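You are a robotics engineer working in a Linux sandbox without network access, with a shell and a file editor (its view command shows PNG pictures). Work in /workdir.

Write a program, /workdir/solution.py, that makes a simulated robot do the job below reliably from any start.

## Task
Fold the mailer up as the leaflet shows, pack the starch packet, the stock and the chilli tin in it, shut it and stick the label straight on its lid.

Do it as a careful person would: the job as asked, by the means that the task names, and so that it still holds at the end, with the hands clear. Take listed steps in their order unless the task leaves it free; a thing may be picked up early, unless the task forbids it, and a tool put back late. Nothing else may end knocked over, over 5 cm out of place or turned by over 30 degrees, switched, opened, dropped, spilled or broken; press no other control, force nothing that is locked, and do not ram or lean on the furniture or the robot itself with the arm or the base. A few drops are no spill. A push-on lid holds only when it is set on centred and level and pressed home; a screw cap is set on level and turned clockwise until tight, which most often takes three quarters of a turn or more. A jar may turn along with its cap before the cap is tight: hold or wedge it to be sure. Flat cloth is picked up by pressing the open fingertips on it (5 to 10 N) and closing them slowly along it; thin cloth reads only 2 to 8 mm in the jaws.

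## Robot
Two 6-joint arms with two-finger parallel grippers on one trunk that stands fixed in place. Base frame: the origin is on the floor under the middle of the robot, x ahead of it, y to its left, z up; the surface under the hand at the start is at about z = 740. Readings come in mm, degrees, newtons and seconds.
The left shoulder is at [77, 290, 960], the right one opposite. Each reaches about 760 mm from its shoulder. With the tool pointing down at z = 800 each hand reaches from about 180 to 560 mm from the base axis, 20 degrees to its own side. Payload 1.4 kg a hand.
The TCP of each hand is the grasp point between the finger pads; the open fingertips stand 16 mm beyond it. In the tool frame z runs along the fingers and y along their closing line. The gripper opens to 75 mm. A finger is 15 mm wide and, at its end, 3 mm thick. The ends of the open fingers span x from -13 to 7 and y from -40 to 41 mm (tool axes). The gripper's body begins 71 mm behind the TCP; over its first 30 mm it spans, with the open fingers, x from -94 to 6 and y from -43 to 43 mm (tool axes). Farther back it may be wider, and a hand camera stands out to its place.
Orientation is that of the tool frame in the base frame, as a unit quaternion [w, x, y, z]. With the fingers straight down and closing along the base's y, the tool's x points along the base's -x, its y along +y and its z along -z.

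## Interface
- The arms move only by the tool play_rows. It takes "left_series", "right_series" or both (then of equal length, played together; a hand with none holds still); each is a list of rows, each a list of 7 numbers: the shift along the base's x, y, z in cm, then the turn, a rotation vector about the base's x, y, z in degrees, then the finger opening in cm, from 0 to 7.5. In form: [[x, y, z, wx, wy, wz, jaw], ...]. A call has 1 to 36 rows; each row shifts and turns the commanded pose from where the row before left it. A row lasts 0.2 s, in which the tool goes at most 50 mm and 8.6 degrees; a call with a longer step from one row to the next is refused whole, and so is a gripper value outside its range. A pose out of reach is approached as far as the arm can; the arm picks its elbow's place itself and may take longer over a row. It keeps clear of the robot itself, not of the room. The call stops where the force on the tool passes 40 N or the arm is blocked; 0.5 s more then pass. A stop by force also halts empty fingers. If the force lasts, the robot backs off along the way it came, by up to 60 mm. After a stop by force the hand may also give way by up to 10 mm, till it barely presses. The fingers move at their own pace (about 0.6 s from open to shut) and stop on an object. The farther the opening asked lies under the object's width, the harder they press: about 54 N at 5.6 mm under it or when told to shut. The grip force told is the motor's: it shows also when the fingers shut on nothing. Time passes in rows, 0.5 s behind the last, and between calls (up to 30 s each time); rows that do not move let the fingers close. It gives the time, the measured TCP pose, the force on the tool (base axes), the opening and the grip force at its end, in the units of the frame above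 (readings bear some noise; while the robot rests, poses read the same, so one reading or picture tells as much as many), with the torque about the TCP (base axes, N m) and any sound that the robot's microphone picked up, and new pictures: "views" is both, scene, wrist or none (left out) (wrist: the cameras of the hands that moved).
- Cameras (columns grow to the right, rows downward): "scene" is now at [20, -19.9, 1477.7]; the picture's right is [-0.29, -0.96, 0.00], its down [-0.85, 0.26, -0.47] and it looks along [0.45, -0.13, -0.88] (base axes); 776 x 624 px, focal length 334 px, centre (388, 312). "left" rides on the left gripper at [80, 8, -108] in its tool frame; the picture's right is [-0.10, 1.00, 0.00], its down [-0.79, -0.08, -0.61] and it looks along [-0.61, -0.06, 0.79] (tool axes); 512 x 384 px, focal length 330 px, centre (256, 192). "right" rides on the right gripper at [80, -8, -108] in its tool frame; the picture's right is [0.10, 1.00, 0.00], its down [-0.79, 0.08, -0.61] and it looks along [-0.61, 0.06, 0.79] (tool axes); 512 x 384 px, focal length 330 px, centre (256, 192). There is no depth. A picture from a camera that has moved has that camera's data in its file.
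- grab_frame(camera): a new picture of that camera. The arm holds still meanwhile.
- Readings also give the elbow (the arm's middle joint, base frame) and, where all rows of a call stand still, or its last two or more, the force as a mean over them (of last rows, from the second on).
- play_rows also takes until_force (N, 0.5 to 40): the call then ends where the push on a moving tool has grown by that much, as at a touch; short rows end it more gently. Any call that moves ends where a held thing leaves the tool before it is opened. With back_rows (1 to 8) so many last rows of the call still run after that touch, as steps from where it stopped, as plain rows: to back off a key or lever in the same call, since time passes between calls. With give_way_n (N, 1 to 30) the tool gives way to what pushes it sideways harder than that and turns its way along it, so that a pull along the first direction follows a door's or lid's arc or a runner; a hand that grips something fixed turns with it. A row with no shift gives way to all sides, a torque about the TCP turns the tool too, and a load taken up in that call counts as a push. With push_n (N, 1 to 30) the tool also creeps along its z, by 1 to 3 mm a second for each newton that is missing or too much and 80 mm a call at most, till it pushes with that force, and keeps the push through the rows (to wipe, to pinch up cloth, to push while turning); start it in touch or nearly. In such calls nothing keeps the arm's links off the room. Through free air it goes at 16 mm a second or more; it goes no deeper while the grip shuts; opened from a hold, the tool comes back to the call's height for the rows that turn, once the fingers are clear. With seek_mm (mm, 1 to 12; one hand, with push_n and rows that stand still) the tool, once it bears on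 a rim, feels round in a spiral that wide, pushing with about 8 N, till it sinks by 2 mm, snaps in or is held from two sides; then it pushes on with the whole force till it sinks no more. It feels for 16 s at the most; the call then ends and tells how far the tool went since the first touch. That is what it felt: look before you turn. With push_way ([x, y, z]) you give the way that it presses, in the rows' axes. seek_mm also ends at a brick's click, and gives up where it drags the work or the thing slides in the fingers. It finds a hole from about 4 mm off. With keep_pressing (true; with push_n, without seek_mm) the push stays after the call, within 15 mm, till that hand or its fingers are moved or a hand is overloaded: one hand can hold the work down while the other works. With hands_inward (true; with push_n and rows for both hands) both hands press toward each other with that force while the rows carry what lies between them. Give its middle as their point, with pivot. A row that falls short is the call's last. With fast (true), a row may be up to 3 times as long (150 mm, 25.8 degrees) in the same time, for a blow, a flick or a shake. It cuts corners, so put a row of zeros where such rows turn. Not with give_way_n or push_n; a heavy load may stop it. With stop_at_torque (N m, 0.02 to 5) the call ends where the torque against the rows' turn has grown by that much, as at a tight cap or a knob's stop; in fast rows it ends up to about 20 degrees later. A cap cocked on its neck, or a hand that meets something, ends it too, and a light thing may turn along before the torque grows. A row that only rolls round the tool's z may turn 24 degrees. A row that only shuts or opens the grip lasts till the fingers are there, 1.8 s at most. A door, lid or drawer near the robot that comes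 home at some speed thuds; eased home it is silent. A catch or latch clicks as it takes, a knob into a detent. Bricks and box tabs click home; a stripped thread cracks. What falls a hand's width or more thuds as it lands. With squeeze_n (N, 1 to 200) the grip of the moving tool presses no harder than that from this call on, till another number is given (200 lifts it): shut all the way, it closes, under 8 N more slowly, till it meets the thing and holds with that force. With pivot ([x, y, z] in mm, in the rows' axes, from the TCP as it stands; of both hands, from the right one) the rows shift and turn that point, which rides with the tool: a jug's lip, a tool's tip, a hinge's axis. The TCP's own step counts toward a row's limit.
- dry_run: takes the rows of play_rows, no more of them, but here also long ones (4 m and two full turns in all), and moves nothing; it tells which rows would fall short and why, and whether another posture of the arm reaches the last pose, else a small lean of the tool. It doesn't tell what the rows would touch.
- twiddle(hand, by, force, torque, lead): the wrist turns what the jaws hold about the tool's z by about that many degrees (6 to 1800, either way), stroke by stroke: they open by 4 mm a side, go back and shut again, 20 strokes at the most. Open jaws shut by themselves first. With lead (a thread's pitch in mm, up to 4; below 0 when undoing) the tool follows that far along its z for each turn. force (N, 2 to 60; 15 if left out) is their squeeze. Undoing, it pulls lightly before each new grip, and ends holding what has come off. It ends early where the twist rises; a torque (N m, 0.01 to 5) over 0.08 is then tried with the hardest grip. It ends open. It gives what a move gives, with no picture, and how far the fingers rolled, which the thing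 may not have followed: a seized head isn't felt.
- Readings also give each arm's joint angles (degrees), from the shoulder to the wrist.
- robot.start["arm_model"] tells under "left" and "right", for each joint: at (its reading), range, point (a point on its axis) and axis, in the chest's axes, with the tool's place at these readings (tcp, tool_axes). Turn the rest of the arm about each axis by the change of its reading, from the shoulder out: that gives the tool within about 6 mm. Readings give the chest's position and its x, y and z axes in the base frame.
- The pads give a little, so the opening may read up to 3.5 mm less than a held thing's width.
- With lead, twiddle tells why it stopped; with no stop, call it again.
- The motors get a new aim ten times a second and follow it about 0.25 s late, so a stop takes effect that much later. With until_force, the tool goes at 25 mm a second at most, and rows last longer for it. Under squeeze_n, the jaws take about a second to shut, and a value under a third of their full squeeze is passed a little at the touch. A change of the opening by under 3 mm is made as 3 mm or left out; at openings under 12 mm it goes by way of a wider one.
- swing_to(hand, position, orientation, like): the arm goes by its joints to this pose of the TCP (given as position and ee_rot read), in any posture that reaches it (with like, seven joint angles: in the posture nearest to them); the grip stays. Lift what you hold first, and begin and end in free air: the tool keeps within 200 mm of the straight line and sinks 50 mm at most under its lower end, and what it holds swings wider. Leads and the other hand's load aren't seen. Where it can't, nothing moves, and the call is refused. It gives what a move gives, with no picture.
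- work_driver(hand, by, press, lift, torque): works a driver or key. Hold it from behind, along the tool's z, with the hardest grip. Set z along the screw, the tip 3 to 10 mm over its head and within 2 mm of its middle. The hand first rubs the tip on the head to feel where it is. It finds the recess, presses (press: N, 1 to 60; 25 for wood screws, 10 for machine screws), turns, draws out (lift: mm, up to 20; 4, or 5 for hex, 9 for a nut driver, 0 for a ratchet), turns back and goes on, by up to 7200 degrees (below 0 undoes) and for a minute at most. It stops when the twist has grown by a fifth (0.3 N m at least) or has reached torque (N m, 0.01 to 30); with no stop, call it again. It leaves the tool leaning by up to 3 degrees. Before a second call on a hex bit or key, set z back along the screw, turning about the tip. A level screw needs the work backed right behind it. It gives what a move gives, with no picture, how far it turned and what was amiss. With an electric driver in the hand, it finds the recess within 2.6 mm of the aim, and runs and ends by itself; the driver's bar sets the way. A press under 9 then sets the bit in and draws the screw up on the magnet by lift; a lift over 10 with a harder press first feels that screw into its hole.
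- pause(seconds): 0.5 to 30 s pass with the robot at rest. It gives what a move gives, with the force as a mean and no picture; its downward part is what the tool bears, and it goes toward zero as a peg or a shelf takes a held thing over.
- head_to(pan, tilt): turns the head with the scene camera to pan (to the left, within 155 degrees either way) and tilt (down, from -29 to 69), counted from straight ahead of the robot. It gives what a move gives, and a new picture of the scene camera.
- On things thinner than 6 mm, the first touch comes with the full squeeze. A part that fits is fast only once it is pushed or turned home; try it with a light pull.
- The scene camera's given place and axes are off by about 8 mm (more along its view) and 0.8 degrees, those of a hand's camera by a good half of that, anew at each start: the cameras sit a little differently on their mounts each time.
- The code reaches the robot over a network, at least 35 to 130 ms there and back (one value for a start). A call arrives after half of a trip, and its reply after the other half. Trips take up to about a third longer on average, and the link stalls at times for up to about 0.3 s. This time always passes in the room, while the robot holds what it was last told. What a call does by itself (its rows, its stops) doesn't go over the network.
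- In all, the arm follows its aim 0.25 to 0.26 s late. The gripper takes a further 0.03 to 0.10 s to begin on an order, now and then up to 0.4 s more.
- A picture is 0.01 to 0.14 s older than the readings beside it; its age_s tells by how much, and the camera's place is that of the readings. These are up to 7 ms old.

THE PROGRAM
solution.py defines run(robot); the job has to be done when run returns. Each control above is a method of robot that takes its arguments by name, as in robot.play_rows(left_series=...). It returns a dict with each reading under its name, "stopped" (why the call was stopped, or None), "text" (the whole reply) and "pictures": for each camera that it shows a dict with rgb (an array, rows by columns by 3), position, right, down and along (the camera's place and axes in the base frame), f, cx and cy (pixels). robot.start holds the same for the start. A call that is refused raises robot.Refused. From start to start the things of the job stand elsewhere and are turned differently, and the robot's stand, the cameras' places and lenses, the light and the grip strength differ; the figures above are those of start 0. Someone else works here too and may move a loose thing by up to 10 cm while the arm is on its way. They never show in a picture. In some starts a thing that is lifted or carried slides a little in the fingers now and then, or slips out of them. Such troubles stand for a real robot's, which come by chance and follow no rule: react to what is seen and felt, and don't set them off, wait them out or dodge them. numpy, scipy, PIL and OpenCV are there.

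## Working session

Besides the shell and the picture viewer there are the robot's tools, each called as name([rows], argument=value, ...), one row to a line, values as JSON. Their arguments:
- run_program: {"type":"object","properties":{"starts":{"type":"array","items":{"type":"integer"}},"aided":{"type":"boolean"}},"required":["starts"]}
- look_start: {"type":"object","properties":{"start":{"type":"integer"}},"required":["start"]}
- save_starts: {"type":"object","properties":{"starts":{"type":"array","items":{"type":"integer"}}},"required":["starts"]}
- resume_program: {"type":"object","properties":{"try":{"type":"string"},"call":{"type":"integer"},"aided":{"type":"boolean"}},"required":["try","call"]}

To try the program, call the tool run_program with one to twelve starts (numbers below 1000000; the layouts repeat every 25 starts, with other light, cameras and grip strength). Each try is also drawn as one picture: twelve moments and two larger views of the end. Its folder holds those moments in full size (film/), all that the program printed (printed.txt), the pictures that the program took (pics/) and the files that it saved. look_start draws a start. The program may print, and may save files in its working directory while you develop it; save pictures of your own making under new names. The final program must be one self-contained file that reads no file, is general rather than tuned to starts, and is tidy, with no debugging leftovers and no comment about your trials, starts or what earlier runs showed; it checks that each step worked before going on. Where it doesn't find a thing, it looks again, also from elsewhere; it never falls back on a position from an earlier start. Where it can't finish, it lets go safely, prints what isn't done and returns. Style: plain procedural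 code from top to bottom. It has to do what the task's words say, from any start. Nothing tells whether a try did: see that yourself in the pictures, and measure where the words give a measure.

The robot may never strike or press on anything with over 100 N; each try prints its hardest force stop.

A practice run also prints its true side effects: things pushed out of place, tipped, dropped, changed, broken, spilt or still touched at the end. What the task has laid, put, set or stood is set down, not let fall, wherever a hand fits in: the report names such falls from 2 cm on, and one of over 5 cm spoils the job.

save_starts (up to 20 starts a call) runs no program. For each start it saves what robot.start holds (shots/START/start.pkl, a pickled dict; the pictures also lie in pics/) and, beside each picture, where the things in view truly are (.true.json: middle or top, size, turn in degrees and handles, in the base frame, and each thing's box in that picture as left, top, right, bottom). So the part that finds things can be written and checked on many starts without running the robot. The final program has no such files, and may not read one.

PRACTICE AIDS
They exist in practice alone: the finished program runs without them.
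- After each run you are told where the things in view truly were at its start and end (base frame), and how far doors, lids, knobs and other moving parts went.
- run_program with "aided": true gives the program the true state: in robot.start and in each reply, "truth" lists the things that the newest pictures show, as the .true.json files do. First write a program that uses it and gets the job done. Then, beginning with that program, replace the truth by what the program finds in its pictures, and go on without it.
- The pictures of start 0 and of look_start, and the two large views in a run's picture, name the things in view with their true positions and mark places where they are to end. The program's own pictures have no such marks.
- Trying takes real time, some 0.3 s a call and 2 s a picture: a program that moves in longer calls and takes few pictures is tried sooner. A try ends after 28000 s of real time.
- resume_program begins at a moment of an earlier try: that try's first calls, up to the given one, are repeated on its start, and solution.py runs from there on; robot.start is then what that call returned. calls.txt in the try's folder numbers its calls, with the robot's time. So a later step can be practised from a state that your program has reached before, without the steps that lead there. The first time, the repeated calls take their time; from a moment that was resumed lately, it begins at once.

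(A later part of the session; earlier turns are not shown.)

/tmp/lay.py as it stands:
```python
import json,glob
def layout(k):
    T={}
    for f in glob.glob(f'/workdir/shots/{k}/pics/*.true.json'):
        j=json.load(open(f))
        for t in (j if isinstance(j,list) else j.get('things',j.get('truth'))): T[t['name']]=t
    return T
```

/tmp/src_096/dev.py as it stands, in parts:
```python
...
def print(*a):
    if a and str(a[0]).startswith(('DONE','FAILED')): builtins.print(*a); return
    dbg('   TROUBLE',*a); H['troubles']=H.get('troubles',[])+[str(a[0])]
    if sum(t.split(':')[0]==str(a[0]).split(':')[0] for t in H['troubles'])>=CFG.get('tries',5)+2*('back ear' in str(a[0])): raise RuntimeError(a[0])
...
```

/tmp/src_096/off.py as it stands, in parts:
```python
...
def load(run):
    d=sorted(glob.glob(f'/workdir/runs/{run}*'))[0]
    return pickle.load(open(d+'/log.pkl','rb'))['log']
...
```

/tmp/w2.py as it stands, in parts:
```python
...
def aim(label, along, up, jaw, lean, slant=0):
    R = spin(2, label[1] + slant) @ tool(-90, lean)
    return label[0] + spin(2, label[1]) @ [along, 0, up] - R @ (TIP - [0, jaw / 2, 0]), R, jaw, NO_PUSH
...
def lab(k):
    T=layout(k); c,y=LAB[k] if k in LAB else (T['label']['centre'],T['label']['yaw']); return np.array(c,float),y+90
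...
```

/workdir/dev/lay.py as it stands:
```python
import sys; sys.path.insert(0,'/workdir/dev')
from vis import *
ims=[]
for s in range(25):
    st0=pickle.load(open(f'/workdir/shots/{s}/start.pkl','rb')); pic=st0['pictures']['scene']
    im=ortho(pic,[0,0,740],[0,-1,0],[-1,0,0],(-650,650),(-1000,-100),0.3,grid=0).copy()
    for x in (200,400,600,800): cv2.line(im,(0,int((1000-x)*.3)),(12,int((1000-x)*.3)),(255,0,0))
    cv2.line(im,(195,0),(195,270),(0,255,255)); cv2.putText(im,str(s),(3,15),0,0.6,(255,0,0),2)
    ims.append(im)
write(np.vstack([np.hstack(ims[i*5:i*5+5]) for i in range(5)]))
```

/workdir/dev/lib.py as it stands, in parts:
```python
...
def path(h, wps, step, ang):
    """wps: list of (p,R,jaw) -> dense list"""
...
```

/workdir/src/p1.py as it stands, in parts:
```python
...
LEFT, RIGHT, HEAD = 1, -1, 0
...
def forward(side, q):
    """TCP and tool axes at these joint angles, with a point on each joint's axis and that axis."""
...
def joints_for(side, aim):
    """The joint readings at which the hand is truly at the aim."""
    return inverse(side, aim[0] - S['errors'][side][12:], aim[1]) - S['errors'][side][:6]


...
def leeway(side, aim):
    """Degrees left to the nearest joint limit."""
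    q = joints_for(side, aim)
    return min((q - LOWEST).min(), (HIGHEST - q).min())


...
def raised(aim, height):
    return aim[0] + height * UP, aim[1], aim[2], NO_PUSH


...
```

run_program(starts=[301,308,310,214], aided=true)

```text
start 301: the program ran to its end; ended at 61 s after 21 calls; force stops 0; side effects: none; picture: runs/099_start301/film.png
truly, at the start (base frame, mm): mailer middle [367.0, 38.0, 741.0], turned -87.0 degrees; starch packet middle [416.0, 452.0, 754.0], turned -77.0 degrees; mailer inside top [371.0, 38.0, 743.0], turned -87.0 degrees; stock middle [504.0, 468.0, 754.0], turned -77.0 degrees; chilli tin middle [327.0, 436.0, 754.0], turned -80.0 degrees; label middle [372.0, -374.0, 815.0], turned -75.0 degrees; label feeder middle [406.0, -364.0, 777.0], turned -75.0 degrees; mailer right inner wall middle [378.0, -191.0, 741.0], turned to 0.0 degrees (shut 90.0, open 0.0); mailer right wall top middle [376.0, -151.0, 741.0], turned to 0.0 degrees (shut 90.0, open 0.0); mailer right outer wall middle [374.0, -112.0, 741.0], turned to 0.0 degrees (shut 90.0, open 0.0); mailer right back ear middle [470.0, -94.0, 741.0], turned to 0.0 degrees (shut 90.0, open 0.0); mailer right front ear middle [277.0, -104.0, 741.0], turned to -0.0 degrees (shut 90.0, open 0.0); mailer right lid wing middle [568.0, -81.0, 741.0], turned to 0.0 degrees (shut 90.0, open 0.0); white goods tray middle [414.0, 452.0, 747.0], turned -80.0 degrees; mailer back wall middle [465.0, 43.0, 741.0], turned to -0.0 degrees (shut 90.0, open 0.0); mailer front wall middle [269.0, 33.0, 741.0], turned to 0.0 degrees (shut 90.0, open 0.0)
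truly, at the end (base frame, mm): mailer middle [367.0, 38.0, 741.0], turned -87.0 degrees; starch packet middle [416.0, 452.0, 754.0], turned -77.0 degrees; mailer inside top [371.0, 38.0, 743.0], turned -87.0 degrees; stock middle [504.0, 468.0, 754.0], turned -77.0 degrees; chilli tin middle [327.0, 436.0, 754.0], turned -80.0 degrees; label middle [372.0, -374.0, 815.0], turned -75.0 degrees; label feeder middle [406.0, -364.0, 777.0], turned -75.0 degrees; mailer left inner wall middle [356.0, 267.0, 741.0], turned to 0.0 degrees (shut 90.0, open 0.0); mailer left wall top middle [357.0, 228.0, 741.0], turned to 0.0 degrees (shut 90.0, open 0.0); mailer left outer wall middle [359.0, 188.0, 741.0], turned to 0.0 degrees (shut 90.0, open 0.0); mailer left front ear middle [264.0, 171.0, 741.0], turned to -0.0 degrees (shut 90.0, open 0.0); mailer right inner wall middle [378.0, -191.0, 741.0], turned to 0.0 degrees (shut 90.0, open 0.0); mailer left back ear middle [457.0, 180.0, 741.0], turned to 0.0 degrees (shut 90.0, open 0.0); mailer right wall top middle [376.0, -151.0, 741.0], turned to 0.0 degrees (shut 90.0, open 0.0); mailer front wall middle [269.0, 33.0, 741.0], turned to 0.0 degrees (shut 90.0, open 0.0); white goods tray middle [414.0, 452.0, 747.0], turned -80.0 degrees
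truly, parts that move: mailer right inner wall turns from 90 (shut) to 0 (open) degrees: 0 at the start, 0 to 0 on the way, 0 at the end; mailer right wall top turns from 90 (shut) to 0 (open) degrees: 0 at the start, 0 to 0 on the way, 0 at the end; mailer right outer wall turns from 90 (shut) to 0 (open) degrees: 0 at the start, 0 to 0 on the way, 0 at the end; mailer right back ear turns from 90 (shut) to 0 (open) degrees: 0 at the start, 0 to 0 on the way, 0 at the end; mailer right front ear turns from 90 (shut) to 0 (open) degrees: -0 at the start, -0 to -0 on the way, -0 at the end; mailer right lid wing turns from 90 (shut) to 0 (open) degrees: 0 at the start, 0 to 0 on the way, 0 at the end; mailer back wall turns from 90 (shut) to 0 (open) degrees: -0 at the start, -0 to -0 on the way, -0 at the end; mailer front wall turns from 90 (shut) to 0 (open) degrees: 0 at the start, 0 to 0 on the way, 0 at the end
DONE

start 308: the program ran to its end; ended at 46 s after 12 calls; force stops 0; side effects: none; picture: runs/099_start308/film.png
truly, at the start (base frame, mm): mailer middle [310.0, 1.0, 741.0], turned -111.0 degrees; starch packet middle [358.0, 434.0, 754.0], turned -91.0 degrees; mailer inside top [314.0, 0.0, 743.0], turned -111.0 degrees; stock middle [446.0, 428.0, 754.0], turned -91.0 degrees; chilli tin middle [267.0, 441.0, 754.0], turned -94.0 degrees; mailer front wall middle [219.0, 36.0, 741.0], turned to 0.0 degrees (shut 90.0, open 0.0); mailer right outer wall middle [256.0, -139.0, 741.0], turned to 0.0 degrees (shut 90.0, open 0.0); mailer right front ear middle [171.0, -93.0, 741.0], turned to -0.0 degrees (shut 90.0, open 0.0); mailer left front ear middle [269.0, 164.0, 741.0], turned to -0.0 degrees (shut 90.0, open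 0.0); mailer back wall middle [402.0, -34.0, 741.0], turned to -0.0 degrees (shut 90.0, open 0.0); mailer left inner wall middle [392.0, 215.0, 741.0], turned to 0.0 degrees (shut 90.0, open 0.0); mailer left wall top middle [378.0, 178.0, 741.0], turned to 0.0 degrees (shut 90.0, open 0.0); mailer right wall top middle [242.0, -176.0, 741.0], turned to 0.0 degrees (shut 90.0, open 0.0); mailer right back ear middle [351.0, -162.0, 741.0], turned to 0.0 degrees (shut 90.0, open 0.0); white goods tray middle [355.0, 435.0, 747.0], turned -94.0 degrees; mailer left outer wall middle [364.0, 141.0, 741.0], turned to 0.0 degrees (shut 90.0, open 0.0)
truly, at the end (base frame, mm): mailer middle [310.0, 1.0, 741.0], turned -111.0 degrees; starch packet middle [358.0, 434.0, 754.0], turned -91.0 degrees; mailer inside top [314.0, 0.0, 743.0], turned -111.0 degrees; stock middle [446.0, 428.0, 754.0], turned -91.0 degrees; chilli tin middle [267.0, 441.0, 754.0], turned -94.0 degrees; label middle [303.0, -432.0, 815.0], turned -66.0 degrees; label feeder middle [336.0, -418.0, 777.0], turned -66.0 degrees; mailer left inner wall middle [392.0, 215.0, 741.0], turned to 0.0 degrees (shut 90.0, open 0.0); mailer left wall top middle [378.0, 178.0, 741.0], turned to 0.0 degrees (shut 90.0, open 0.0); mailer left outer wall middle [364.0, 141.0, 741.0], turned to 0.0 degrees (shut 90.0, open 0.0); mailer left front ear middle [269.0, 164.0, 741.0], turned to -0.0 degrees (shut 90.0, open 0.0); mailer left back ear middle [450.0, 95.0, 741.0], turned to 0.0 degrees (shut 90.0, open 0.0); white goods tray middle [355.0, 435.0, 747.0], turned -94.0 degrees; mailer front wall middle [219.0, 36.0, 741.0], turned to 0.0 degrees (shut 90.0, open 0.0); mailer left lid wing middle [538.0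, 52.0, 741.0], turned to 0.0 degrees (shut 90.0, open 0.0); mailer right inner wall middle [228.0, -213.0, 741.0], turned to 0.0 degrees (shut 90.0, open 0.0)
truly, parts that move: mailer front wall turns from 90 (shut) to 0 (open) degrees: 0 at the start, 0 to 0 on the way, 0 at the end; mailer right outer wall turns from 90 (shut) to 0 (open) degrees: 0 at the start, 0 to 0 on the way, 0 at the end; mailer right front ear turns from 90 (shut) to 0 (open) degrees: -0 at the start, -0 to -0 on the way, -0 at the end; mailer left front ear turns from 90 (shut) to 0 (open) degrees: -0 at the start, -0 to -0 on the way, -0 at the end; mailer back wall turns from 90 (shut) to 0 (open) degrees: -0 at the start, -0 to -0 on the way, -0 at the end; mailer left inner wall turns from 90 (shut) to 0 (open) degrees: 0 at the start, 0 to 0 on the way, 0 at the end; mailer left wall top turns from 90 (shut) to 0 (open) degrees: 0 at the start, 0 to 0 on the way, 0 at the end; mailer right wall top turns from 90 (shut) to 0 (open) degrees: 0 at the start, 0 to 0 on the way, 0 at the end
FAILED pre: Trouble('stopped in row 15 (right hand): the arm was blocked (forearm on something outside); the commanded pose is now the measured one')

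start 310: the program ran to its end; ended at 65 s after 23 calls; force stops 0; side effects: none; picture: runs/099_start310/film.png
truly, at the start (base frame, mm): mailer middle [437.0, -51.0, 741.0], turned -74.0 degrees; starch packet middle [488.0, 351.0, 754.0], turned -98.0 degrees; mailer inside top [441.0, -50.0, 743.0], turned -74.0 degrees; stock middle [575.0, 333.0, 754.0], turned -98.0 degrees; chilli tin middle [399.0, 369.0, 754.0], turned -101.0 degrees; label middle [410.0, -459.0, 815.0], turned -72.0 degrees; label feeder middle [444.0, -449.0, 777.0], turned -72.0 degrees; mailer right front ear middle [383.0, -210.0, 741.0], turned to -0.0 degrees (shut 90.0, open 0.0); mailer right inner wall middle [502.0, -271.0, 741.0], turned to 0.0 degrees (shut 90.0, open 0.0); white goods tray middle [485.0, 351.0, 747.0], turned -101.0 degrees; mailer right wall top middle [491.0, -233.0, 741.0], turned to 0.0 degrees (shut 90.0, open 0.0); mailer right outer wall middle [480.0, -195.0, 741.0], turned to 0.0 degrees (shut 90.0, open 0.0); mailer left inner wall middle [372.0, 169.0, 741.0], turned to 0.0 degrees (shut 90.0, open 0.0); mailer front wall middle [343.0, -78.0, 741.0], turned to 0.0 degrees (shut 90.0, open 0.0)
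truly, at the end (base frame, mm): mailer middle [437.0, -51.0, 741.0], turned -74.0 degrees; starch packet middle [488.0, 351.0, 754.0], turned -98.0 degrees; mailer inside top [441.0, -50.0, 743.0], turned -74.0 degrees; stock middle [575.0, 333.0, 754.0], turned -98.0 degrees; chilli tin middle [399.0, 369.0, 754.0], turned -101.0 degrees; label middle [410.0, -459.0, 815.0], turned -72.0 degrees; label feeder middle [444.0, -449.0, 777.0], turned -72.0 degrees; mailer left inner wall middle [372.0, 169.0, 741.0], turned to 0.0 degrees (shut 90.0, open 0.0); mailer left wall top middle [384.0, 131.0, 741.0], turned to 0.0 degrees (shut 90.0, open 0.0); mailer left outer wall middle [395.0, 93.0, 741.0], turned to 0.0 degrees (shut 90.0, open 0.0); mailer left front ear middle [306.0, 54.0, 741.0], turned to -0.0 degrees (shut 90.0, open 0.0); mailer left back ear middle [491.0, 109.0, 741.0], turned to 0.0 degrees (shut 90.0, open 0.0); mailer right inner wall middle [502.0, -271.0, 741.0], turned to 0.0 degrees (shut 90.0, open 0.0); mailer front wall middle [343.0, -78.0, 741.0], turned to 0.0 degrees (shut 90.0, open 0.0); mailer right front ear middle [383.0, -210.0, 741.0], turned to -0.0 degrees (shut 90.0, open 0.0); mailer right wall top middle [491.0, -233.0, 741.0], turned to 0.0 degrees (shut 90.0, open 0.0)
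truly, parts that move: mailer right front ear turns from 90 (shut) to 0 (open) degrees: -0 at the start, -0 to -0 on the way, -0 at the end; mailer right inner wall turns from 90 (shut) to 0 (open) degrees: 0 at the start, 0 to 0 on the way, 0 at the end; mailer right wall top turns from 90 (shut) to 0 (open) degrees: 0 at the start, 0 to 0 on the way, 0 at the end; mailer right outer wall turns from 90 (shut) to 0 (open) degrees: 0 at the start, 0 to 0 on the way, 0 at the end; mailer left inner wall turns from 90 (shut) to 0 (open) degrees: 0 at the start, 0 to 0 on the way, 0 at the end; mailer front wall turns from 90 (shut) to 0 (open) degrees: 0 at the start, 0 to 0 on the way, 0 at the end; mailer left wall top turns from 90 (shut) to 0 (open) degrees: 0 at the start, 0 to 0 on the way, 0 at the end; mailer left outer wall turns from 90 (shut) to 0 (open) degrees: 0 at the start, 0 to 0 on the way, 0 at the end
DONE

start 214: the program ran to its end; ended at 63 s after 21 calls; force stops 0; side effects: none; picture: runs/099_start214/film.png
truly, at the start (base frame, mm): mailer middle [416.0, 91.0, 741.0], turned -74.0 degrees; starch packet middle [448.0, 485.0, 754.0], turned -95.0 degrees; mailer inside top [420.0, 93.0, 743.0], turned -74.0 degrees; stock middle [537.0, 473.0, 754.0], turned -95.0 degrees; chilli tin middle [358.0, 498.0, 754.0], turned -98.0 degrees; label middle [460.0, -298.0, 815.0], turned -54.0 degrees; label feeder middle [489.0, -278.0, 777.0], turned -54.0 degrees; mailer right inner wall middle [481.0, -128.0, 741.0], turned to 0.0 degrees (shut 90.0, open 0.0); mailer right wall top middle [470.0, -91.0, 741.0], turned to 0.0 degrees (shut 90.0, open 0.0); mailer right front ear middle [363.0, -68.0, 741.0], turned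 to -0.0 degrees (shut 90.0, open 0.0); mailer right outer wall middle [459.0, -52.0, 741.0], turned to 0.0 degrees (shut 90.0, open 0.0); mailer right back ear middle [548.0, -13.0, 741.0], turned to 0.0 degrees (shut 90.0, open 0.0); white goods tray middle [445.0, 486.0, 747.0], turned -98.0 degrees; mailer left inner wall middle [351.0, 311.0, 741.0], turned to 0.0 degrees (shut 90.0, open 0.0); mailer front wall middle [323.0, 64.0, 741.0], turned to 0.0 degrees (shut 90.0, open 0.0); mailer left wall top middle [363.0, 274.0, 741.0], turned to 0.0 degrees (shut 90.0, open 0.0)
truly, at the end (base frame, mm): mailer middle [416.0, 91.0, 741.0], turned -74.0 degrees; starch packet middle [448.0, 485.0, 754.0], turned -95.0 degrees; mailer inside top [420.0, 93.0, 743.0], turned -74.0 degrees; chilli tin middle [358.0, 498.0, 754.0], turned -98.0 degrees; label middle [460.0, -298.0, 815.0], turned -54.0 degrees; label feeder middle [489.0, -278.0, 777.0], turned -54.0 degrees; mailer left inner wall middle [351.0, 311.0, 741.0], turned to 0.0 degrees (shut 90.0, open 0.0); mailer left wall top middle [363.0, 274.0, 741.0], turned to 0.0 degrees (shut 90.0, open 0.0); mailer left outer wall middle [374.0, 235.0, 741.0], turned to 0.0 degrees (shut 90.0, open 0.0); mailer left front ear middle [285.0, 196.0, 741.0], turned to -0.0 degrees (shut 90.0, open 0.0); mailer left back ear middle [470.0, 251.0, 741.0], turned to 0.0 degrees (shut 90.0, open 0.0); mailer right inner wall middle [481.0, -128.0, 741.0], turned to 0.0 degrees (shut 90.0, open 0.0); mailer right wall top middle [470.0, -91.0, 741.0], turned to 0.0 degrees (shut 90.0, open 0.0); mailer front wall middle [323.0, 64.0, 741.0], turned to 0.0 degrees (shut 90.0, open 0.0); mailer right front ear middle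 [363.0, -68.0, 741.0], turned to -0.0 degrees (shut 90.0, open 0.0); white goods tray middle [445.0, 486.0, 747.0], turned -98.0 degrees
truly, parts that move: mailer right inner wall turns from 90 (shut) to 0 (open) degrees: 0 at the start, 0 to 0 on the way, 0 at the end; mailer right wall top turns from 90 (shut) to 0 (open) degrees: 0 at the start, 0 to 0 on the way, 0 at the end; mailer right front ear turns from 90 (shut) to 0 (open) degrees: -0 at the start, -0 to -0 on the way, -0 at the end; mailer right outer wall turns from 90 (shut) to 0 (open) degrees: 0 at the start, 0 to 0 on the way, 0 at the end; mailer right back ear turns from 90 (shut) to 0 (open) degrees: 0 at the start, 0 to 0 on the way, 0 at the end; mailer left inner wall turns from 90 (shut) to 0 (open) degrees: 0 at the start, 0 to 0 on the way, 0 at the end; mailer front wall turns from 90 (shut) to 0 (open) degrees: 0 at the start, 0 to 0 on the way, 0 at the end; mailer left wall top turns from 90 (shut) to 0 (open) degrees: 0 at the start, 0 to 0 on the way, 0 at the end
DONE
```

```bash
cd /workdir; grep -h -E "WAY|STOPPED|RESULT" runs/099_*/dbg.txt | cut -c1-200; tail -20 runs/099_start308/dbg.txt | cut -c1-220
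```

```text
   WAY label (array([ 458.9, -295.5,  815. ]), 35.54136276245117) -512.0
   WAY (42, -30) gap 119 now [137. 121.] [-1. -0. -0.] [-0. -0.  2.] ok
   WAY (42, -22) gap 103 now [123. 107.] [ 0. -0. -1.] [-0. -1.  1.] ok
   WAY (42, -14) gap 88 now [111.  95.] [ 1.  1. -0.] [ 0. -1.  1.] ok
   WAY (45, -8) gap 76 now [99. 83.] [1. 1. 0.] [-0. -2.  2.] ok
   STOPPED stopped in row 6 (right hand): the arm was blocked; the commanded pose is now the measured one
   WAY (42, 0) gap 68 now [85. 72.] [ 0. -0.  0.] [-0.  0. -1.] stopped in row 6 (right hand): the arm was blocked; the commanded pose
RESULT DONE
   WAY label (array([ 373.3, -375.9,  815. ]), 15.529328346252441) -552.0
   WAY (42, -30) gap 140 now [162. 136.] [ 0.  1. -3.] [ 0. -1.  1.] ok
   WAY (42, -22) gap 122 now [147. 120.] [ 0.  1. -2.] [-1. -1.  2.] ok
   WAY (42, -14) gap 105 now [130. 106.] [ 1.  1. -1.] [-0. -0.  0.] ok
   WAY (45, -8) gap 92 now [119.  95.] [ 1.  1. -2.] [ 0. -0.  2.] ok
   STOPPED stopped in row 6 (right hand): the arm was blocked; the commanded pose is now the measured one
   WAY (42, 0) gap 77 now [99. 81.] [-0. -0. -0.] [-0.  0. -1.] stopped in row 6 (right hand): the arm was blocked; the commanded pose
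RESULT DONE
   STOPPED stopped in row 15 (right hand): the arm was blocked (forearm on something outside); the commanded pose is now the measured one
RESULT FAILED pre: Trouble('stopped in row 15 (right hand): the arm was blocked (forearm on something outside); the commanded pose is now the measured one')
   WAY label (array([ 411.8, -462.3,  815. ]), 17.524181365966797) -645.2
   WAY (42, -30) gap 148 now [177. 145.] [-0.  1. -1.] [-0. -0.  1.] ok
   WAY (42, -22) gap 130 now [159. 130.] [ 1.  2. -0.] [-0. -0.  1.] ok
   WAY (42, -14) gap 113 now [142. 116.] [-2.  3. -1.] [-0. -0.  2.] ok
   WAY (45, -8) gap 100 now [129. 104.] [-2.  3. -2.] [-1.  0.  1.] ok
   WAY (42, 0) gap 86 now [110.  92.] [-2.  1. -2.] [-1. -1.  2.] ok
   STOPPED stopped in row 7 (right hand): the arm was blocked; the commanded pose is now the measured one
   WAY (55, 0) gap 78 now [106.  86.] [ 0. -0.  0.] [-0.  1. -1.] stopped in row 7 (right hand): the arm was blocked; the commanded pose
RESULT DONE
=== pre
#1 survey:723 
#2 survey/find_blank:665 
#3 survey/calibrate:685 L[0 145 171]e[1 -4 1]F[-4 3 0]w75 R[97 -109 169]e[1 5 -1]F[-3 -1 0]w75
#4 survey/calibrate:685 L[-33 120 114]e[0 3 -1]F[2 -1 0]w75 R[57 -128 117]e[0 -1 2]F[3 1 0]w75
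#5 survey/calibrate:685 L[-8 158 135]e[0 0 0]F[-1 -1 0]w75 R[103 -143 133]e[-1 -1 -2]F[-3 1 0]w75
#6 survey/calibrate:685 L[-8 157 128]e[0 -1 -2]F[-1 0 0]w75 R[104 -142 130]e[0 0 0]F[1 0 -1]w75
#7 survey/calibrate:685 L[-60 154 106]e[-1 0 1]F[0 1 1]w75 R[64 -175 105]e[0 -1 0]F[-1 1 1]w75
#8 survey/calibrate:685 L[-31 165 111]e[0 1 1]F[-2 0 0]w75 R[91 -163 111]e[-1 0 1]F[-2 0 0]w75
#9 survey/look:658 L[-27 223 181]e[-1 -1 1]F[-3 -1 0]w50 R[-19 -205 181]e[2 0 1]F[0 0 -1]w50
   see q=0.69 [311.6   0.9 -20.5]
#10 close_in/seek:1303 R[69 -396 239]e[-3 0 -1]F[-2 2 -2]w72
#11 close_in:1315 R[122 -432 181]e[10 24 51]F[1 3 -1]w72
   STOPPED stopped in row 15 (right hand): the arm was blocked (forearm on something outside); the commanded pose is now the measured one
   >> the right forearm leant on something, up to 27 N 

#12 <module>:74 L[-26 222 181]e[0 0 0]F[1 0 0]w50 R[122 -432 181]e[0 0 0]F[1 2 0]w72
RESULT FAILED pre: Trouble('stopped in row 15 (right hand): the arm was blocked (forearm on something outside); the commanded pose is now the measured one')
```

View /workdir/runs/099_start308/film.png

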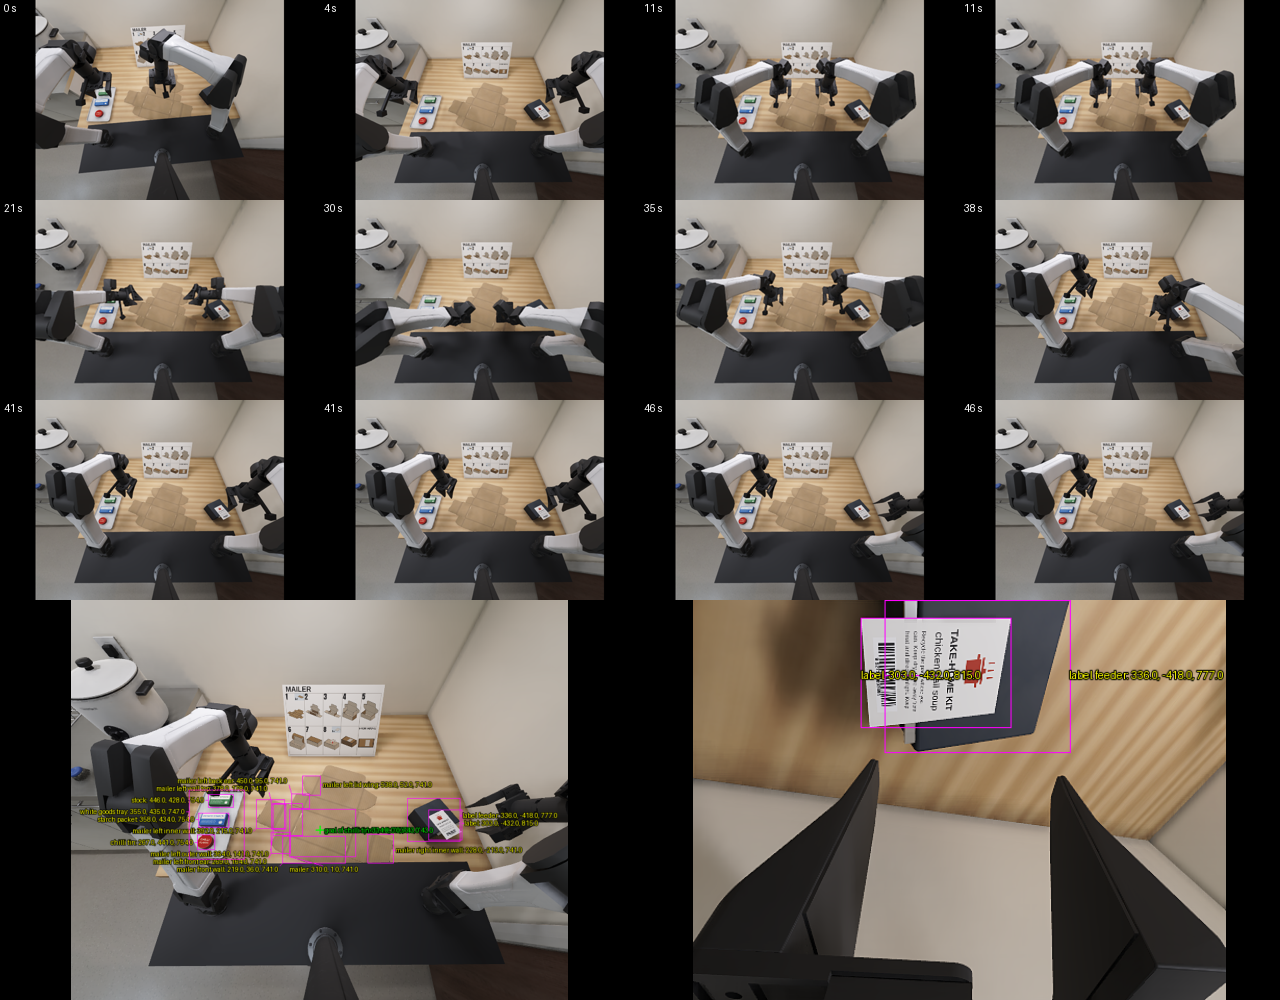

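```bash
cd /workdir; cat /tmp/w3.py; cat src/off.py | head -30; sed -n 64,101p src/p5.py
```

```text
import sys; sys.path.insert(0,'/tmp')
from w2 import *
E={}
for d in sorted(glob.glob('/workdir/runs/09[56]_*')+glob.glob('/workdir/runs/08[2-9]_*')):
    try: r=pickle.load(open(d+'/log.pkl','rb'))['S']['room']
    except Exception: continue
    k=int(d.split('start')[1])%25
    t=np.c_[r[120:190,65::-1]<0,np.ones(70,bool)]
    E.setdefault(k,[]).append(np.percentile(-440-4*t.argmax(1),30))
for k in sorted(E):
    label=lab(k); e=np.median(E[k]); s=''
    for way in ((55,0),(50,0),(45,0),(45,-8),(42,-14),(38,-14),(42,-22),(38,-22),(42,-30)):
        a=aim(label,-66,-10,0,*way); P=forward(RIGHT,joints_for(RIGHT,a))[2]
        s+=f" {P[:,1].min()-e:3.0f}/{leeway(RIGHT,aim(label,-45,0,0,*way)):<3.0f}"
    print(f'{k:2d} {label[1]:3.0f}',s,np.unique(np.round(E[k])).astype(int))
"""offline helpers: exec the parts into this module"""
import os; os.environ['OMP_NUM_THREADS']='1'
import sys,glob,pickle,time
for f in sorted(glob.glob('/workdir/src/p[0-9]*.py')): exec(compile(open(f).read(),f,'exec'))
cv2.setNumThreads(1)
np.set_printoptions(precision=1,suppress=True,linewidth=200)
def load(run):
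    d=sorted(glob.glob(f'/workdir/runs/{run}*'))[0]
    return pickle.load(open(d+'/log.pkl','rb'))['log']
def write(im,f='/workdir/pics/m.png'): cv2.imwrite(f,np.ascontiguousarray(im[...,::-1]) if im.ndim==3 else im)
def grid(ims,cols):
    h=max(i.shape[0] for i in ims); w=max(i.shape[1] for i in ims); G=np.zeros((h*((len(ims)+cols-1)//cols),w*cols,3),np.uint8)
    for k,i in enumerate(ims):
        if i.ndim==2: i=np.dstack([i]*3)
        G[h*(k//cols):h*(k//cols)+i.shape[0],w*(k%cols):w*(k%cols)+i.shape[1]]=i
    return G
def overlay(views,x,scale=2,text=''):
    ims=[]
    for v,e in zip(views,model_edges(views,x)):
        k=scale if v['camera'] else scale*1.2
        im=cv2.resize(v['rgb'],None,fx=k,fy=k,interpolation=cv2.INTER_CUBIC); im=(255*(im/255.)**.7).astype(np.uint8)
        sc=lookup(v['fine'],e['bins'],e['pixels'])
        for p,n,s in zip(e['pixels'],e['normals'],sc):
            c=(0,255,0) if s>.05 else (90,90,255) if s==0 else (255,0,0); d=np.array([-n[1],n[0]])*1.2; q=(p+.5)*k-.5
            cv2.line(im,tuple(((q-d)*16).astype(int)),tuple(((q+d)*16).astype(int)),c,1,cv2.LINE_AA,4)
        if not v['camera'] and len(e['pixels']):
            c=np.clip(((e['pixels'].min(0)+e['pixels'].max(0))/2*k-[128*scale,96*scale]).astype(int),0,None); im=im[c[1]:c[1]+int(192*scale),c[0]:c[0]+int(256*scale)]
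        else: im=im[::-1,::-1]
        im=np.ascontiguousarray(im); cv2.putText(im,text+NAME[v['camera']][0],(2,12),0,.45,(255,255,0),1); ims.append(im)
    return ims
def release(side):
    """Takes a hand off the mailer, if it is still low."""
    if S['aim'][side][0][2] < TABLE + 100:
        let_go(side, max(36, opening(side)))
        move({side: rise(side, 170)})


def place_of(x):
    return x[[0, 1, 5]]


def frame_at(place):
    return np.array([*place[:2], TABLE]), spin(2, place[2])


def carry(hands, goal):
    """Takes the mailer, held by these hands, to a place (x, y, yaw) on the table."""
    (origin, axes), start = mailer_frame(), place_of(S['mailer'])

    def aim_at(side, share, height):
        p, R = S['aim'][side][:2]
        there, turned = frame_at(start + share * (goal - start))
        return there + turned @ axes.T @ (p - origin) + height * UP, turned @ axes.T @ R, 0, NO_PUSH

    move({side: [aim_at(side, *stage) for stage in ((0, 3), (0.33, 3), (0.67, 3), (1, 3), (1, 0))] for side in hands}, 10)
    S['mailer'][[0, 1, 5]] = goal


def flap_aim(side, hinge, out, yaw, finger, jaw, a, r, lean, inward=0, along=0):
    """A finger behind a flap at angle a, r from its level crease, pushing toward the crease and along the arc."""
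    c, s = cos_sin(a)
    radial, tangent = c * np.array([*out, 0]) + s * UP, c * UP - s * np.array([*out, 0])
    R = tool(yaw, lean, np.degrees(np.arctan2(-out[1], -out[0])))
    return pose(side, np.array([*hinge, 1.5]) + r * radial, R, jaw, finger, along * tangent - inward * radial)


# ---------------------------------------------------------------- front and back walls, ears
```

```bash
cd /workdir; cat /tmp/w2.py | head -20; cat > /tmp/w4.py <<'E'
import sys; sys.path.insert(0,'/tmp')
from w2 import *
E={}
for d in sorted(glob.glob('/workdir/runs/09[56]_*')+glob.glob('/workdir/runs/08[2-9]_*')):
    try: r=pickle.load(open(d+'/log.pkl','rb'))['S']['room']
    except Exception: continue
    k=int(d.split('start')[1])%25
    t=np.c_[r[120:190,65::-1]<0,np.ones(70,bool)]
    E.setdefault(k,[]).append(np.percentile(-440-4*t.argmax(1),30))
pickle.dump({k:(lab(k),np.median(E[k])) for k in E},open('/tmp/labs.pkl','wb'))
def gap(a,e):
    P=forward(RIGHT,joints_for(RIGHT,a))[2]; return f"{P[:,1].min()-e:3.0f}j{P[:,1].argmin()}/{leeway(RIGHT,a):<3.0f}"
for k in sorted(E):
    label=lab(k); e=np.median(E[k]); s=''
    for sl in (0,-10,-22):
        a=aim(label,-92,40,72,25,sl); s+=' | '+gap(a,e)+' '+gap(raised(a,40),e)
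    a=aim(label,-70,40,72,15,-10); s+=' || '+gap(a,e)+' '+gap(raised(a,40),e)
    print(f'{k:2d} {label[0][:2].round()} {label[1]:3.0f} {e:.0f}',s)
E
python3 /tmp/w4.py
```

```text
import sys; sys.path.insert(0,'/workdir/src'); sys.path.insert(0,'/tmp')
from off import *
from lay import *
rooms=pickle.load(open('/tmp/rooms.pkl','rb'))
for d in glob.glob('/workdir/runs/096_*'): rooms[int(d[-3:])%25]=pickle.load(open(d+'/log.pkl','rb'))['S']['room']
pickle.dump(rooms,open('/tmp/rooms.pkl','wb'))
S.update(errors=all_errors(np.zeros(45)),mailer=np.zeros(VIEWS),tries=0,aim={}); S['mailer'][[0,1,2,5]]=368,-20,TABLE,28
def aim(label, along, up, jaw, lean, slant=0):
    R = spin(2, label[1] + slant) @ tool(-90, lean)
    return label[0] + spin(2, label[1]) @ [along, 0, up] - R @ (TIP - [0, jaw / 2, 0]), R, jaw, NO_PUSH
LAB={8:([303,-432,815],-66)}
def lab(k):
    T=layout(k); c,y=LAB[k] if k in LAB else (T['label']['centre'],T['label']['yaw']); return np.array(c,float),y+90
if __name__=='__main__':
  for k in range(25):
    try: label=lab(k)
    except KeyError: print(k,'?'); continue
    table_edge = np.percentile(4 * (rooms[k][120:190] > 0).argmax(1) - 700, 20) if k in rooms else np.nan
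    def ease(way):
        outermost = forward(RIGHT, joints_for(RIGHT, aim(label, -66, -10, 0, *way)))[2][:, 1].min()
 0 [ 290. -497.]   2 -694  | 145j4/44  145j4/34  | 154j4/42  153j4/38  | 165j4/38  165j4/42  || 150j4/44  150j4/34 
 1 [ 372. -374.]  15 -556  | 102j4/39  102j4/41  | 108j4/36  108j4/42  | 118j4/32  118j4/39  || 117j4/46  117j4/37 
 2 [ 483. -454.]  15 -638  | 105j4/47  104j4/38  | 111j4/51  111j4/43  | 120j4/56  120j4/47  || 120j4/38  119j4/30 
 3 [ 405. -308.]   4 -560  | 197j4/32  197j4/39  | 205j4/29  205j4/36  | 217j4/23  216j4/23  || 204j4/34  204j4/34 
 4 [ 427. -525.]  16 -681  |  74j4/39   73j4/31  |  80j4/44   79j4/36  |  89j4/50   89j4/42  ||  89j4/35   89j4/27 
 5 [ 375. -459.] -18 -608  | 147j4/34  147j4/41  | 157j4/32  157j4/39  | 170j4/28  170j4/28  || 136j4/38  135j4/38 
 6 [ 415. -334.]   7 -556  | 160j4/37  160j4/43  | 168j4/34  168j4/41  | 178j4/31  178j4/33  || 169j4/42  169j4/40 
 7 [ 415. -372.]  14 -596  | 146j4/45  146j4/44  | 153j4/41  153j4/47  | 162j4/38  162j4/45  || 161j4/47  160j4/38 
 8 [ 303. -432.]  24 -606  |  76j4/38   75j4/29  |  80j4/43   80j4/33  |  88j4/40   88j4/37  ||  97j4/41   97j4/31 
 9 [ 417. -340.]  12 -546  | 133j4/40  133j4/47  | 140j4/37  140j4/44  | 150j4/34  150j4/41  || 146j4/48  146j4/39 
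10 [ 410. -459.]  18 -637  |  92j4/45   92j4/36  |  98j4/50   97j4/40  | 106j4/53  106j4/45  || 109j4/41  109j4/32 
11 [ 364. -520.]   1 -674  | 105j4/48  105j4/39  | 113j4/52  113j4/43  | 125j4/47  125j4/47  || 109j4/43  109j4/35 
12 [ 334. -302.]   3 -548  | 194j4/20  193j4/29  | 202j4/19  202j4/27  | 213j4/17  213j4/25  || 199j4/30  199j4/35 
13 [ 488. -295.] -13 -508  | 200j4/18  200j4/18  | 208j0/7   208j0/7   | 208j0/-7  208j0/-7  || 193j4/8   193j4/8  
14 [ 460. -298.]  36 -508  |  93j4/49   93j4/40  |  96j4/53   96j4/44  | 101j4/52  101j4/48  || 123j4/42  123j4/34 
15 [ 435. -371.]  -5 -552  | 147j4/39  147j4/45  | 157j4/35  156j4/35  | 169j4/22  169j4/22  || 146j4/33  146j4/33 
16 [ 351. -449.] -26 -641  | 210j4/27  210j4/35  | 221j4/25  221j4/31  | 235j4/17  235j4/17  || 193j4/30  193j4/30 
17 [ 376. -357.]  17 -616  | 175j4/38  175j4/42  | 181j4/35  181j4/42  | 190j4/32  190j4/39  || 192j4/46  191j4/37 
18 [ 349. -400.]   2 -649  | 198j4/32  198j4/39  | 206j4/29  206j4/37  | 218j4/26  217j4/34  || 203j4/41  203j4/38 
19 [ 409. -362.] -11 -568  | 187j4/31  187j4/37  | 197j4/26  197j4/26  | 210j4/13  210j4/13  || 181j4/26  181j4/26 
20 [ 332. -421.]  14 -655  | 156j4/41  155j4/36  | 162j4/38  162j4/39  | 172j4/34  171j4/41  || 170j4/45  170j4/35 
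21 [ 344. -311.]  17 -552  | 157j4/28  157j4/35  | 163j4/25  163j4/33  | 172j4/23  172j4/31  || 174j4/36  174j4/37 
22 [ 342. -419.]   4 -667  | 192j4/35  192j4/40  | 200j4/32  200j4/39  | 211j4/29  211j4/36  || 198j4/43  198j4/37 
23 [ 359. -351.]  13 -552  | 125j4/33  125j4/40  | 132j4/30  132j4/37  | 142j4/27  142j4/34  || 139j4/41  139j4/37 
24 [ 352. -352.]  30 -552  |  92j4/42   91j4/35  |  95j4/39   95j4/39  | 102j4/35  102j4/42  || 118j4/44  117j4/35 
```

```bash
cd /workdir; grep -n "close_in" runs/096_start214/dbg.txt | tail -3 | cut -c1-150; sed -n '/=== turn the mailer/,$p' runs/096_start214/dbg.txt | cut -c1-190; cat src/m.py | head -30
```

```text
261:#222 pack/close_in:1316 L[-26 520 66]e[1 1 -2]F[0 0 2]w72 M[0 0 1]
371:#307 close_in/seek:1304 R[-294 -268 241]e[1 0 1]F[-1 2 -2]w71 M[1 1 1]
372:#308 take_label/close_in:1316 R[-116 -300 130]e[-1 0 0]F[1 -2 1]w71 M[1 1 1]
=== turn the mailer: call 292 t=823.0
#293 turn_mailer/drag:848 L[20 61 106]e[0 -3 4]F[0 0 1]w50 R[-22 -65 104]e[-1 0 2]F[0 -1 2]w50 M[0 1 0]
#294 turn_mailer/drag:849 L[18 64 80]e[-2 1 -2]F[1 -1 10]w50 R[-25 -69 75]e[-4 -4 -8]F[-1 0 8]w50 M[0 1 0]
#295 turn_mailer/drag:852 L[-8 63 80]e[-1 -1 -2]F[5 -1 8]w50 R[-20 -79 75]e[-6 -8 -7]F[-4 1 5]w50 M[0 1 0]
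#296 turn_mailer/drag:852 L[-35 61 80]e[0 1 -2]F[6 -2 6]w50 R[-11 -80 76]e[-3 -8 -7]F[-4 0 6]w50 M[0 1 0]
#297 turn_mailer/drag:856 L[-35 62 80]e[0 1 -2]F[4 -1 7]w50 R[-11 -80 76]e[-2 -8 -7]F[-5 -2 5]w50 M[0 1 0]
#298 turn_mailer/drag:856 L[-35 61 80]e[0 1 -2]F[4 1 7]w50 R[-7 -77 77]e[1 -5 -6]F[-5 -2 4]w50 M[0 1 0]
#299 turn_mailer/drag:859 L[12 69 186]e[2 2 -4]F[1 1 -1]w50 R[-17 -72 184]e[1 -1 -3]F[0 0 -1]w50 M[3 2 -6]
   see q=0.57 at [371. -20.  25.] err[-1.5 -1.8 -1.1] LW+6 0.9s
#300 turn_mailer/drag:848 L[30 59 105]e[-1 1 2]F[0 -1 1]w50 R[-36 -61 102]e[-1 -1 0]F[0 1 1]w50 M[1 2 1]
#301 turn_mailer/drag:849 L[31 59 81]e[0 1 -2]F[-3 1 8]w50 R[-44 -61 74]e[-8 -2 -8]F[2 2 6]w50 M[1 2 1]
#302 turn_mailer/drag:852 L[28 59 81]e[1 -1 -2]F[4 -1 9]w50 R[-40 -65 75]e[-8 -3 -8]F[-5 -1 3]w50 M[1 2 1]
#303 turn_mailer/drag:852 L[26 60 81]e[3 -2 -2]F[4 0 7]w50 R[-36 -66 75]e[-6 -4 -7]F[-4 -1 3]w50 M[1 2 1]
#304 turn_mailer/drag:856 L[24 61 80]e[-7 4 -2]F[4 -1 8]w50 R[-22 -70 77]e[6 -5 -6]F[-4 -1 2]w50 M[-5 3 4]
#305 turn_mailer/drag:856 L[26 61 80]e[-5 3 -2]F[3 -2 8]w50 R[-22 -69 77]e[6 -4 -6]F[-3 0 3]w50 M[-5 3 4]
#306 turn_mailer/drag:859 L[26 61 189]e[1 1 -2]F[0 0 -2]w50 R[-22 -68 187]e[0 1 0]F[0 0 -3]w50 M[-3 2 -3]
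   see q=0.64 at [366. -19.  28.] err[-0.8 -1.1 -0.7] LW+6 0.8s
=== lay the label on the lid: call 306 t=851.1
#307 close_in/seek:1304 R[-294 -268 241]e[1 0 1]F[-1 2 -2]w71 M[1 1 1]
#308 take_label/close_in:1316 R[-116 -300 130]e[-1 0 0]F[1 -2 1]w71 M[1 1 1]
#309 lay_label/take_label:1639 R[-104 -299 72]e[-1 1 -1]F[0 0 2]w49 M[1 1 1]
#310 lay_label/take_label:1640 R[-71 -295 73]e[1 1 0]F[-2 0 0]w49 M[1 1 1]
#311 lay_label/take_label:1642 R[-87 -293 81]e[3 0 4]F[1 -1 0]w0.4 M[1 1 1] lab[-59 -292 89 0 7]
#312 lay_label/take_label:1644 R[-97 -296 187]e[1 -2 2]F[0 0 -2]w0.4 M[1 1 1] lab[-82 -294 169 -1 53]
#313 lay_label:1676 L[9 73 201]e[0 -2 1]F[-2 2 -1]w74 R[-20 -16 159]e[0 -1 -1]F[1 -1 2]w0.4 M[1 1 1] lab[-3 -18 142 -4 47]
   see q=0.60 at [364. -13.  28.] err[-2.6  4.  -0.9] LW+5 0.8s
#314 lay_label:1687 R[-8 -8 140]e[-1 0 -2]F[-1 -2 1]w0.4 M[3 -4 1] lab[9 -6 124 1 45]
#315 lay_label:1688 R[-29 -9 82]e[0 -1 1]F[0 0 2]w0.4 M[3 -4 1] lab[-2 -8 87 1 7]
#316 lay_label:1690 L[27 -10 95]e[-1 0 -1]F[0 -1 2]w24 M[3 -4 1]
#317 lay_label:1691 L[27 -10 79]e[0 1 3]F[0 -1 12]w23 M[3 -4 1]
#318 lay_label:1693 R[-63 -7 92]e[1 0 4]F[2 0 -2]w17 M[3 -4 1] lab[-5 -7 76 0 2]
#319 lay_label:1695 L[27 -10 78]e[0 1 2]F[0 -1 11]w23 R[-83 -198 184]e[1 2 4]F[-6 0 -2]w50 M[3 -4 1]
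#320 lay_label:1696 L[28 -11 101]e[1 0 0]F[3 -3 -1]w24 M[3 -4 1]
=== press the label down: call 320 t=892.6
#321 press_label:1700 L[21 -9 103]e[1 1 2]F[-6 6 -2]w48 M[3 -4 1]
#322 press_label:1702 L[6 -12 89]e[-2 -1 -3]F[4 -4 -1]w48 M[3 -4 1]
#323 press_label:1702 L[-17 -10 89]e[-1 0 -3]F[5 -4 0]w48 M[3 -4 1]
#324 press_label:1702 L[-40 -11 90]e[-1 -1 -2]F[4 -6 0]w48 M[3 -4 1]
#325 press_label:1702 L[38 -11 89]e[-1 0 -3]F[-3 3 -1]w48 M[3 -4 1]
#326 press_label/look:659 L[-14 221 182]e[1 -4 2]F[2 -2 1]w51 R[-82 -199 184]e[2 1 4]F[-1 0 0]w50 M[3 -4 1]
   see q=0.60 at [366. -18.  29.] err[-0.7 -0.2  0.1] LW+5 0.9s
RESULT DONE
"""m.py RUN_START calls cams [cols] [scale]: montage of logged pictures"""
import sys; sys.path.insert(0,'/workdir/src')
from off import *
ims=[]; a=sys.argv; sc=float(a[5]) if len(a)>5 else .6
for run in a[1].split(','):
  L=load(run)['log'] if isinstance(load(run),dict) else load(run)
  sel=[l for l in L if l['r'].get('pictures')]
  if a[2][0]=='-': sel=sel[int(a[2]):]
  elif ':' in a[2]: lo,hi=map(int,a[2].split(':')); sel=[l for l in sel if lo<=l['n']<=hi]
  else: sel=[l for l in sel if str(l['n']) in a[2].split(',')]
  for l in sel:
    for k,p in l['r']['pictures'].items():
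        if k[0] not in a[3]: continue
        im=p['rgb']
        if k=='scene':
            v=dict(position=np.array(p['position']),axes=np.array([p['right'],p['down'],p['along']]).T,f=p['f'],centre=np.array([p['cx'],p['cy']])); c=project(v,np.array([420.,0,790])).astype(int); w=int(p['f']*.55); h=w*3//4
            im=im[max(0,c[1]-h):c[1]+h,max(0,c[0]-w):c[0]+w]
        else: im=im[::-1,::-1]
        im=cv2.resize(im,(int(512*sc),int(384*sc)),interpolation=cv2.INTER_AREA if k!='scene' else cv2.INTER_CUBIC); im=(255*(im/255.)**.8).astype(np.uint8)
        cv2.putText(im,f"{run.split('start')[-1]} #{l['n']}{k[0]}",(2,12),0,.45,(255,255,0),1); ims.append(im)
write(grid(ims,int(a[4]) if len(a)>4 else 5))
```

```bash
cd /workdir; python3 src/m.py 096_start214,096_start224,096_start216 -5 r 5 0.5
```

```text
Traceback (most recent call last):
  File "/workdir/src/m.py", line 6, in <module>
    L=load(run)['log'] if isinstance(load(run),dict) else load(run)
                                     ~~~~^^^^^
  File "/workdir/src/off.py", line 8, in load
    d=sorted(glob.glob(f'/workdir/runs/{run}*'))[0]
      ~~~~~~~~~~~~~~~~~~~~~~~~~~~~~~~~~~~~~~~~~~^^^
IndexError: list index out of range
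```

View /workdir/pics/m.png

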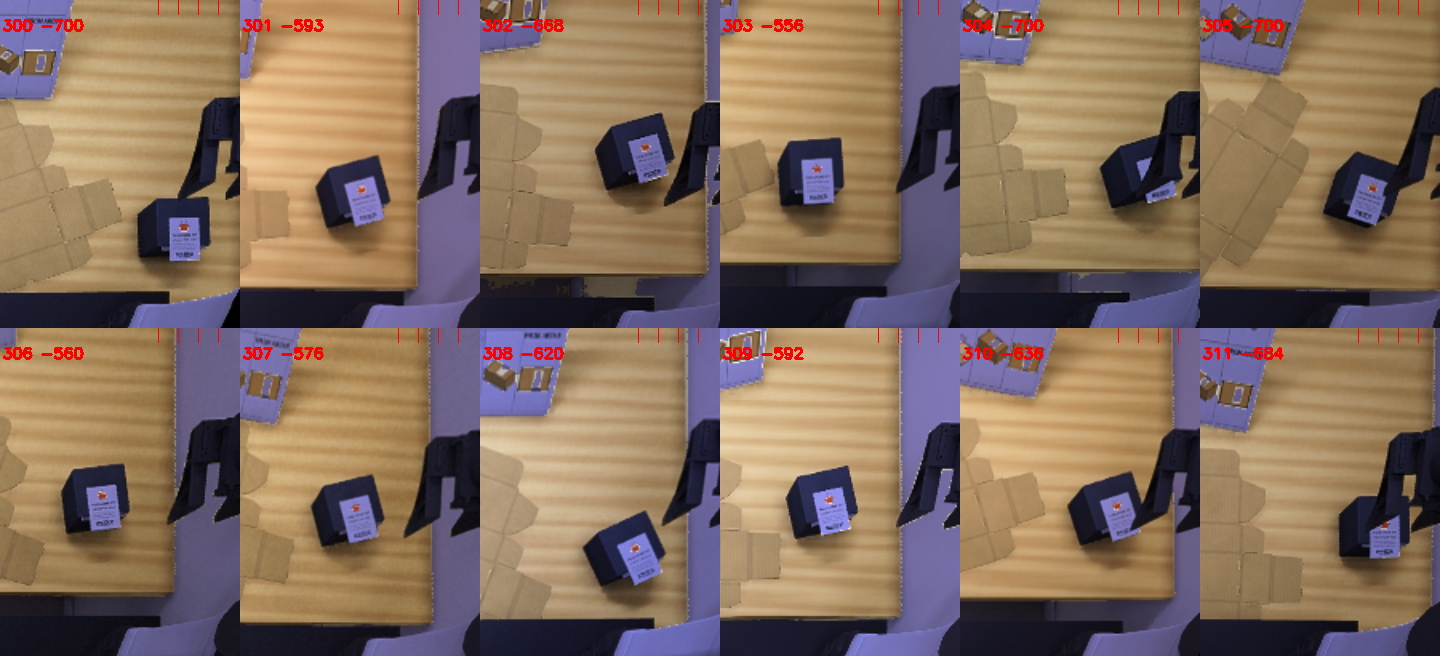

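```bash
cd /workdir; python3 src/m.py 096_start214,096_start213,096_start216 -5 r 4 0.55
```

```text
(no output)
```

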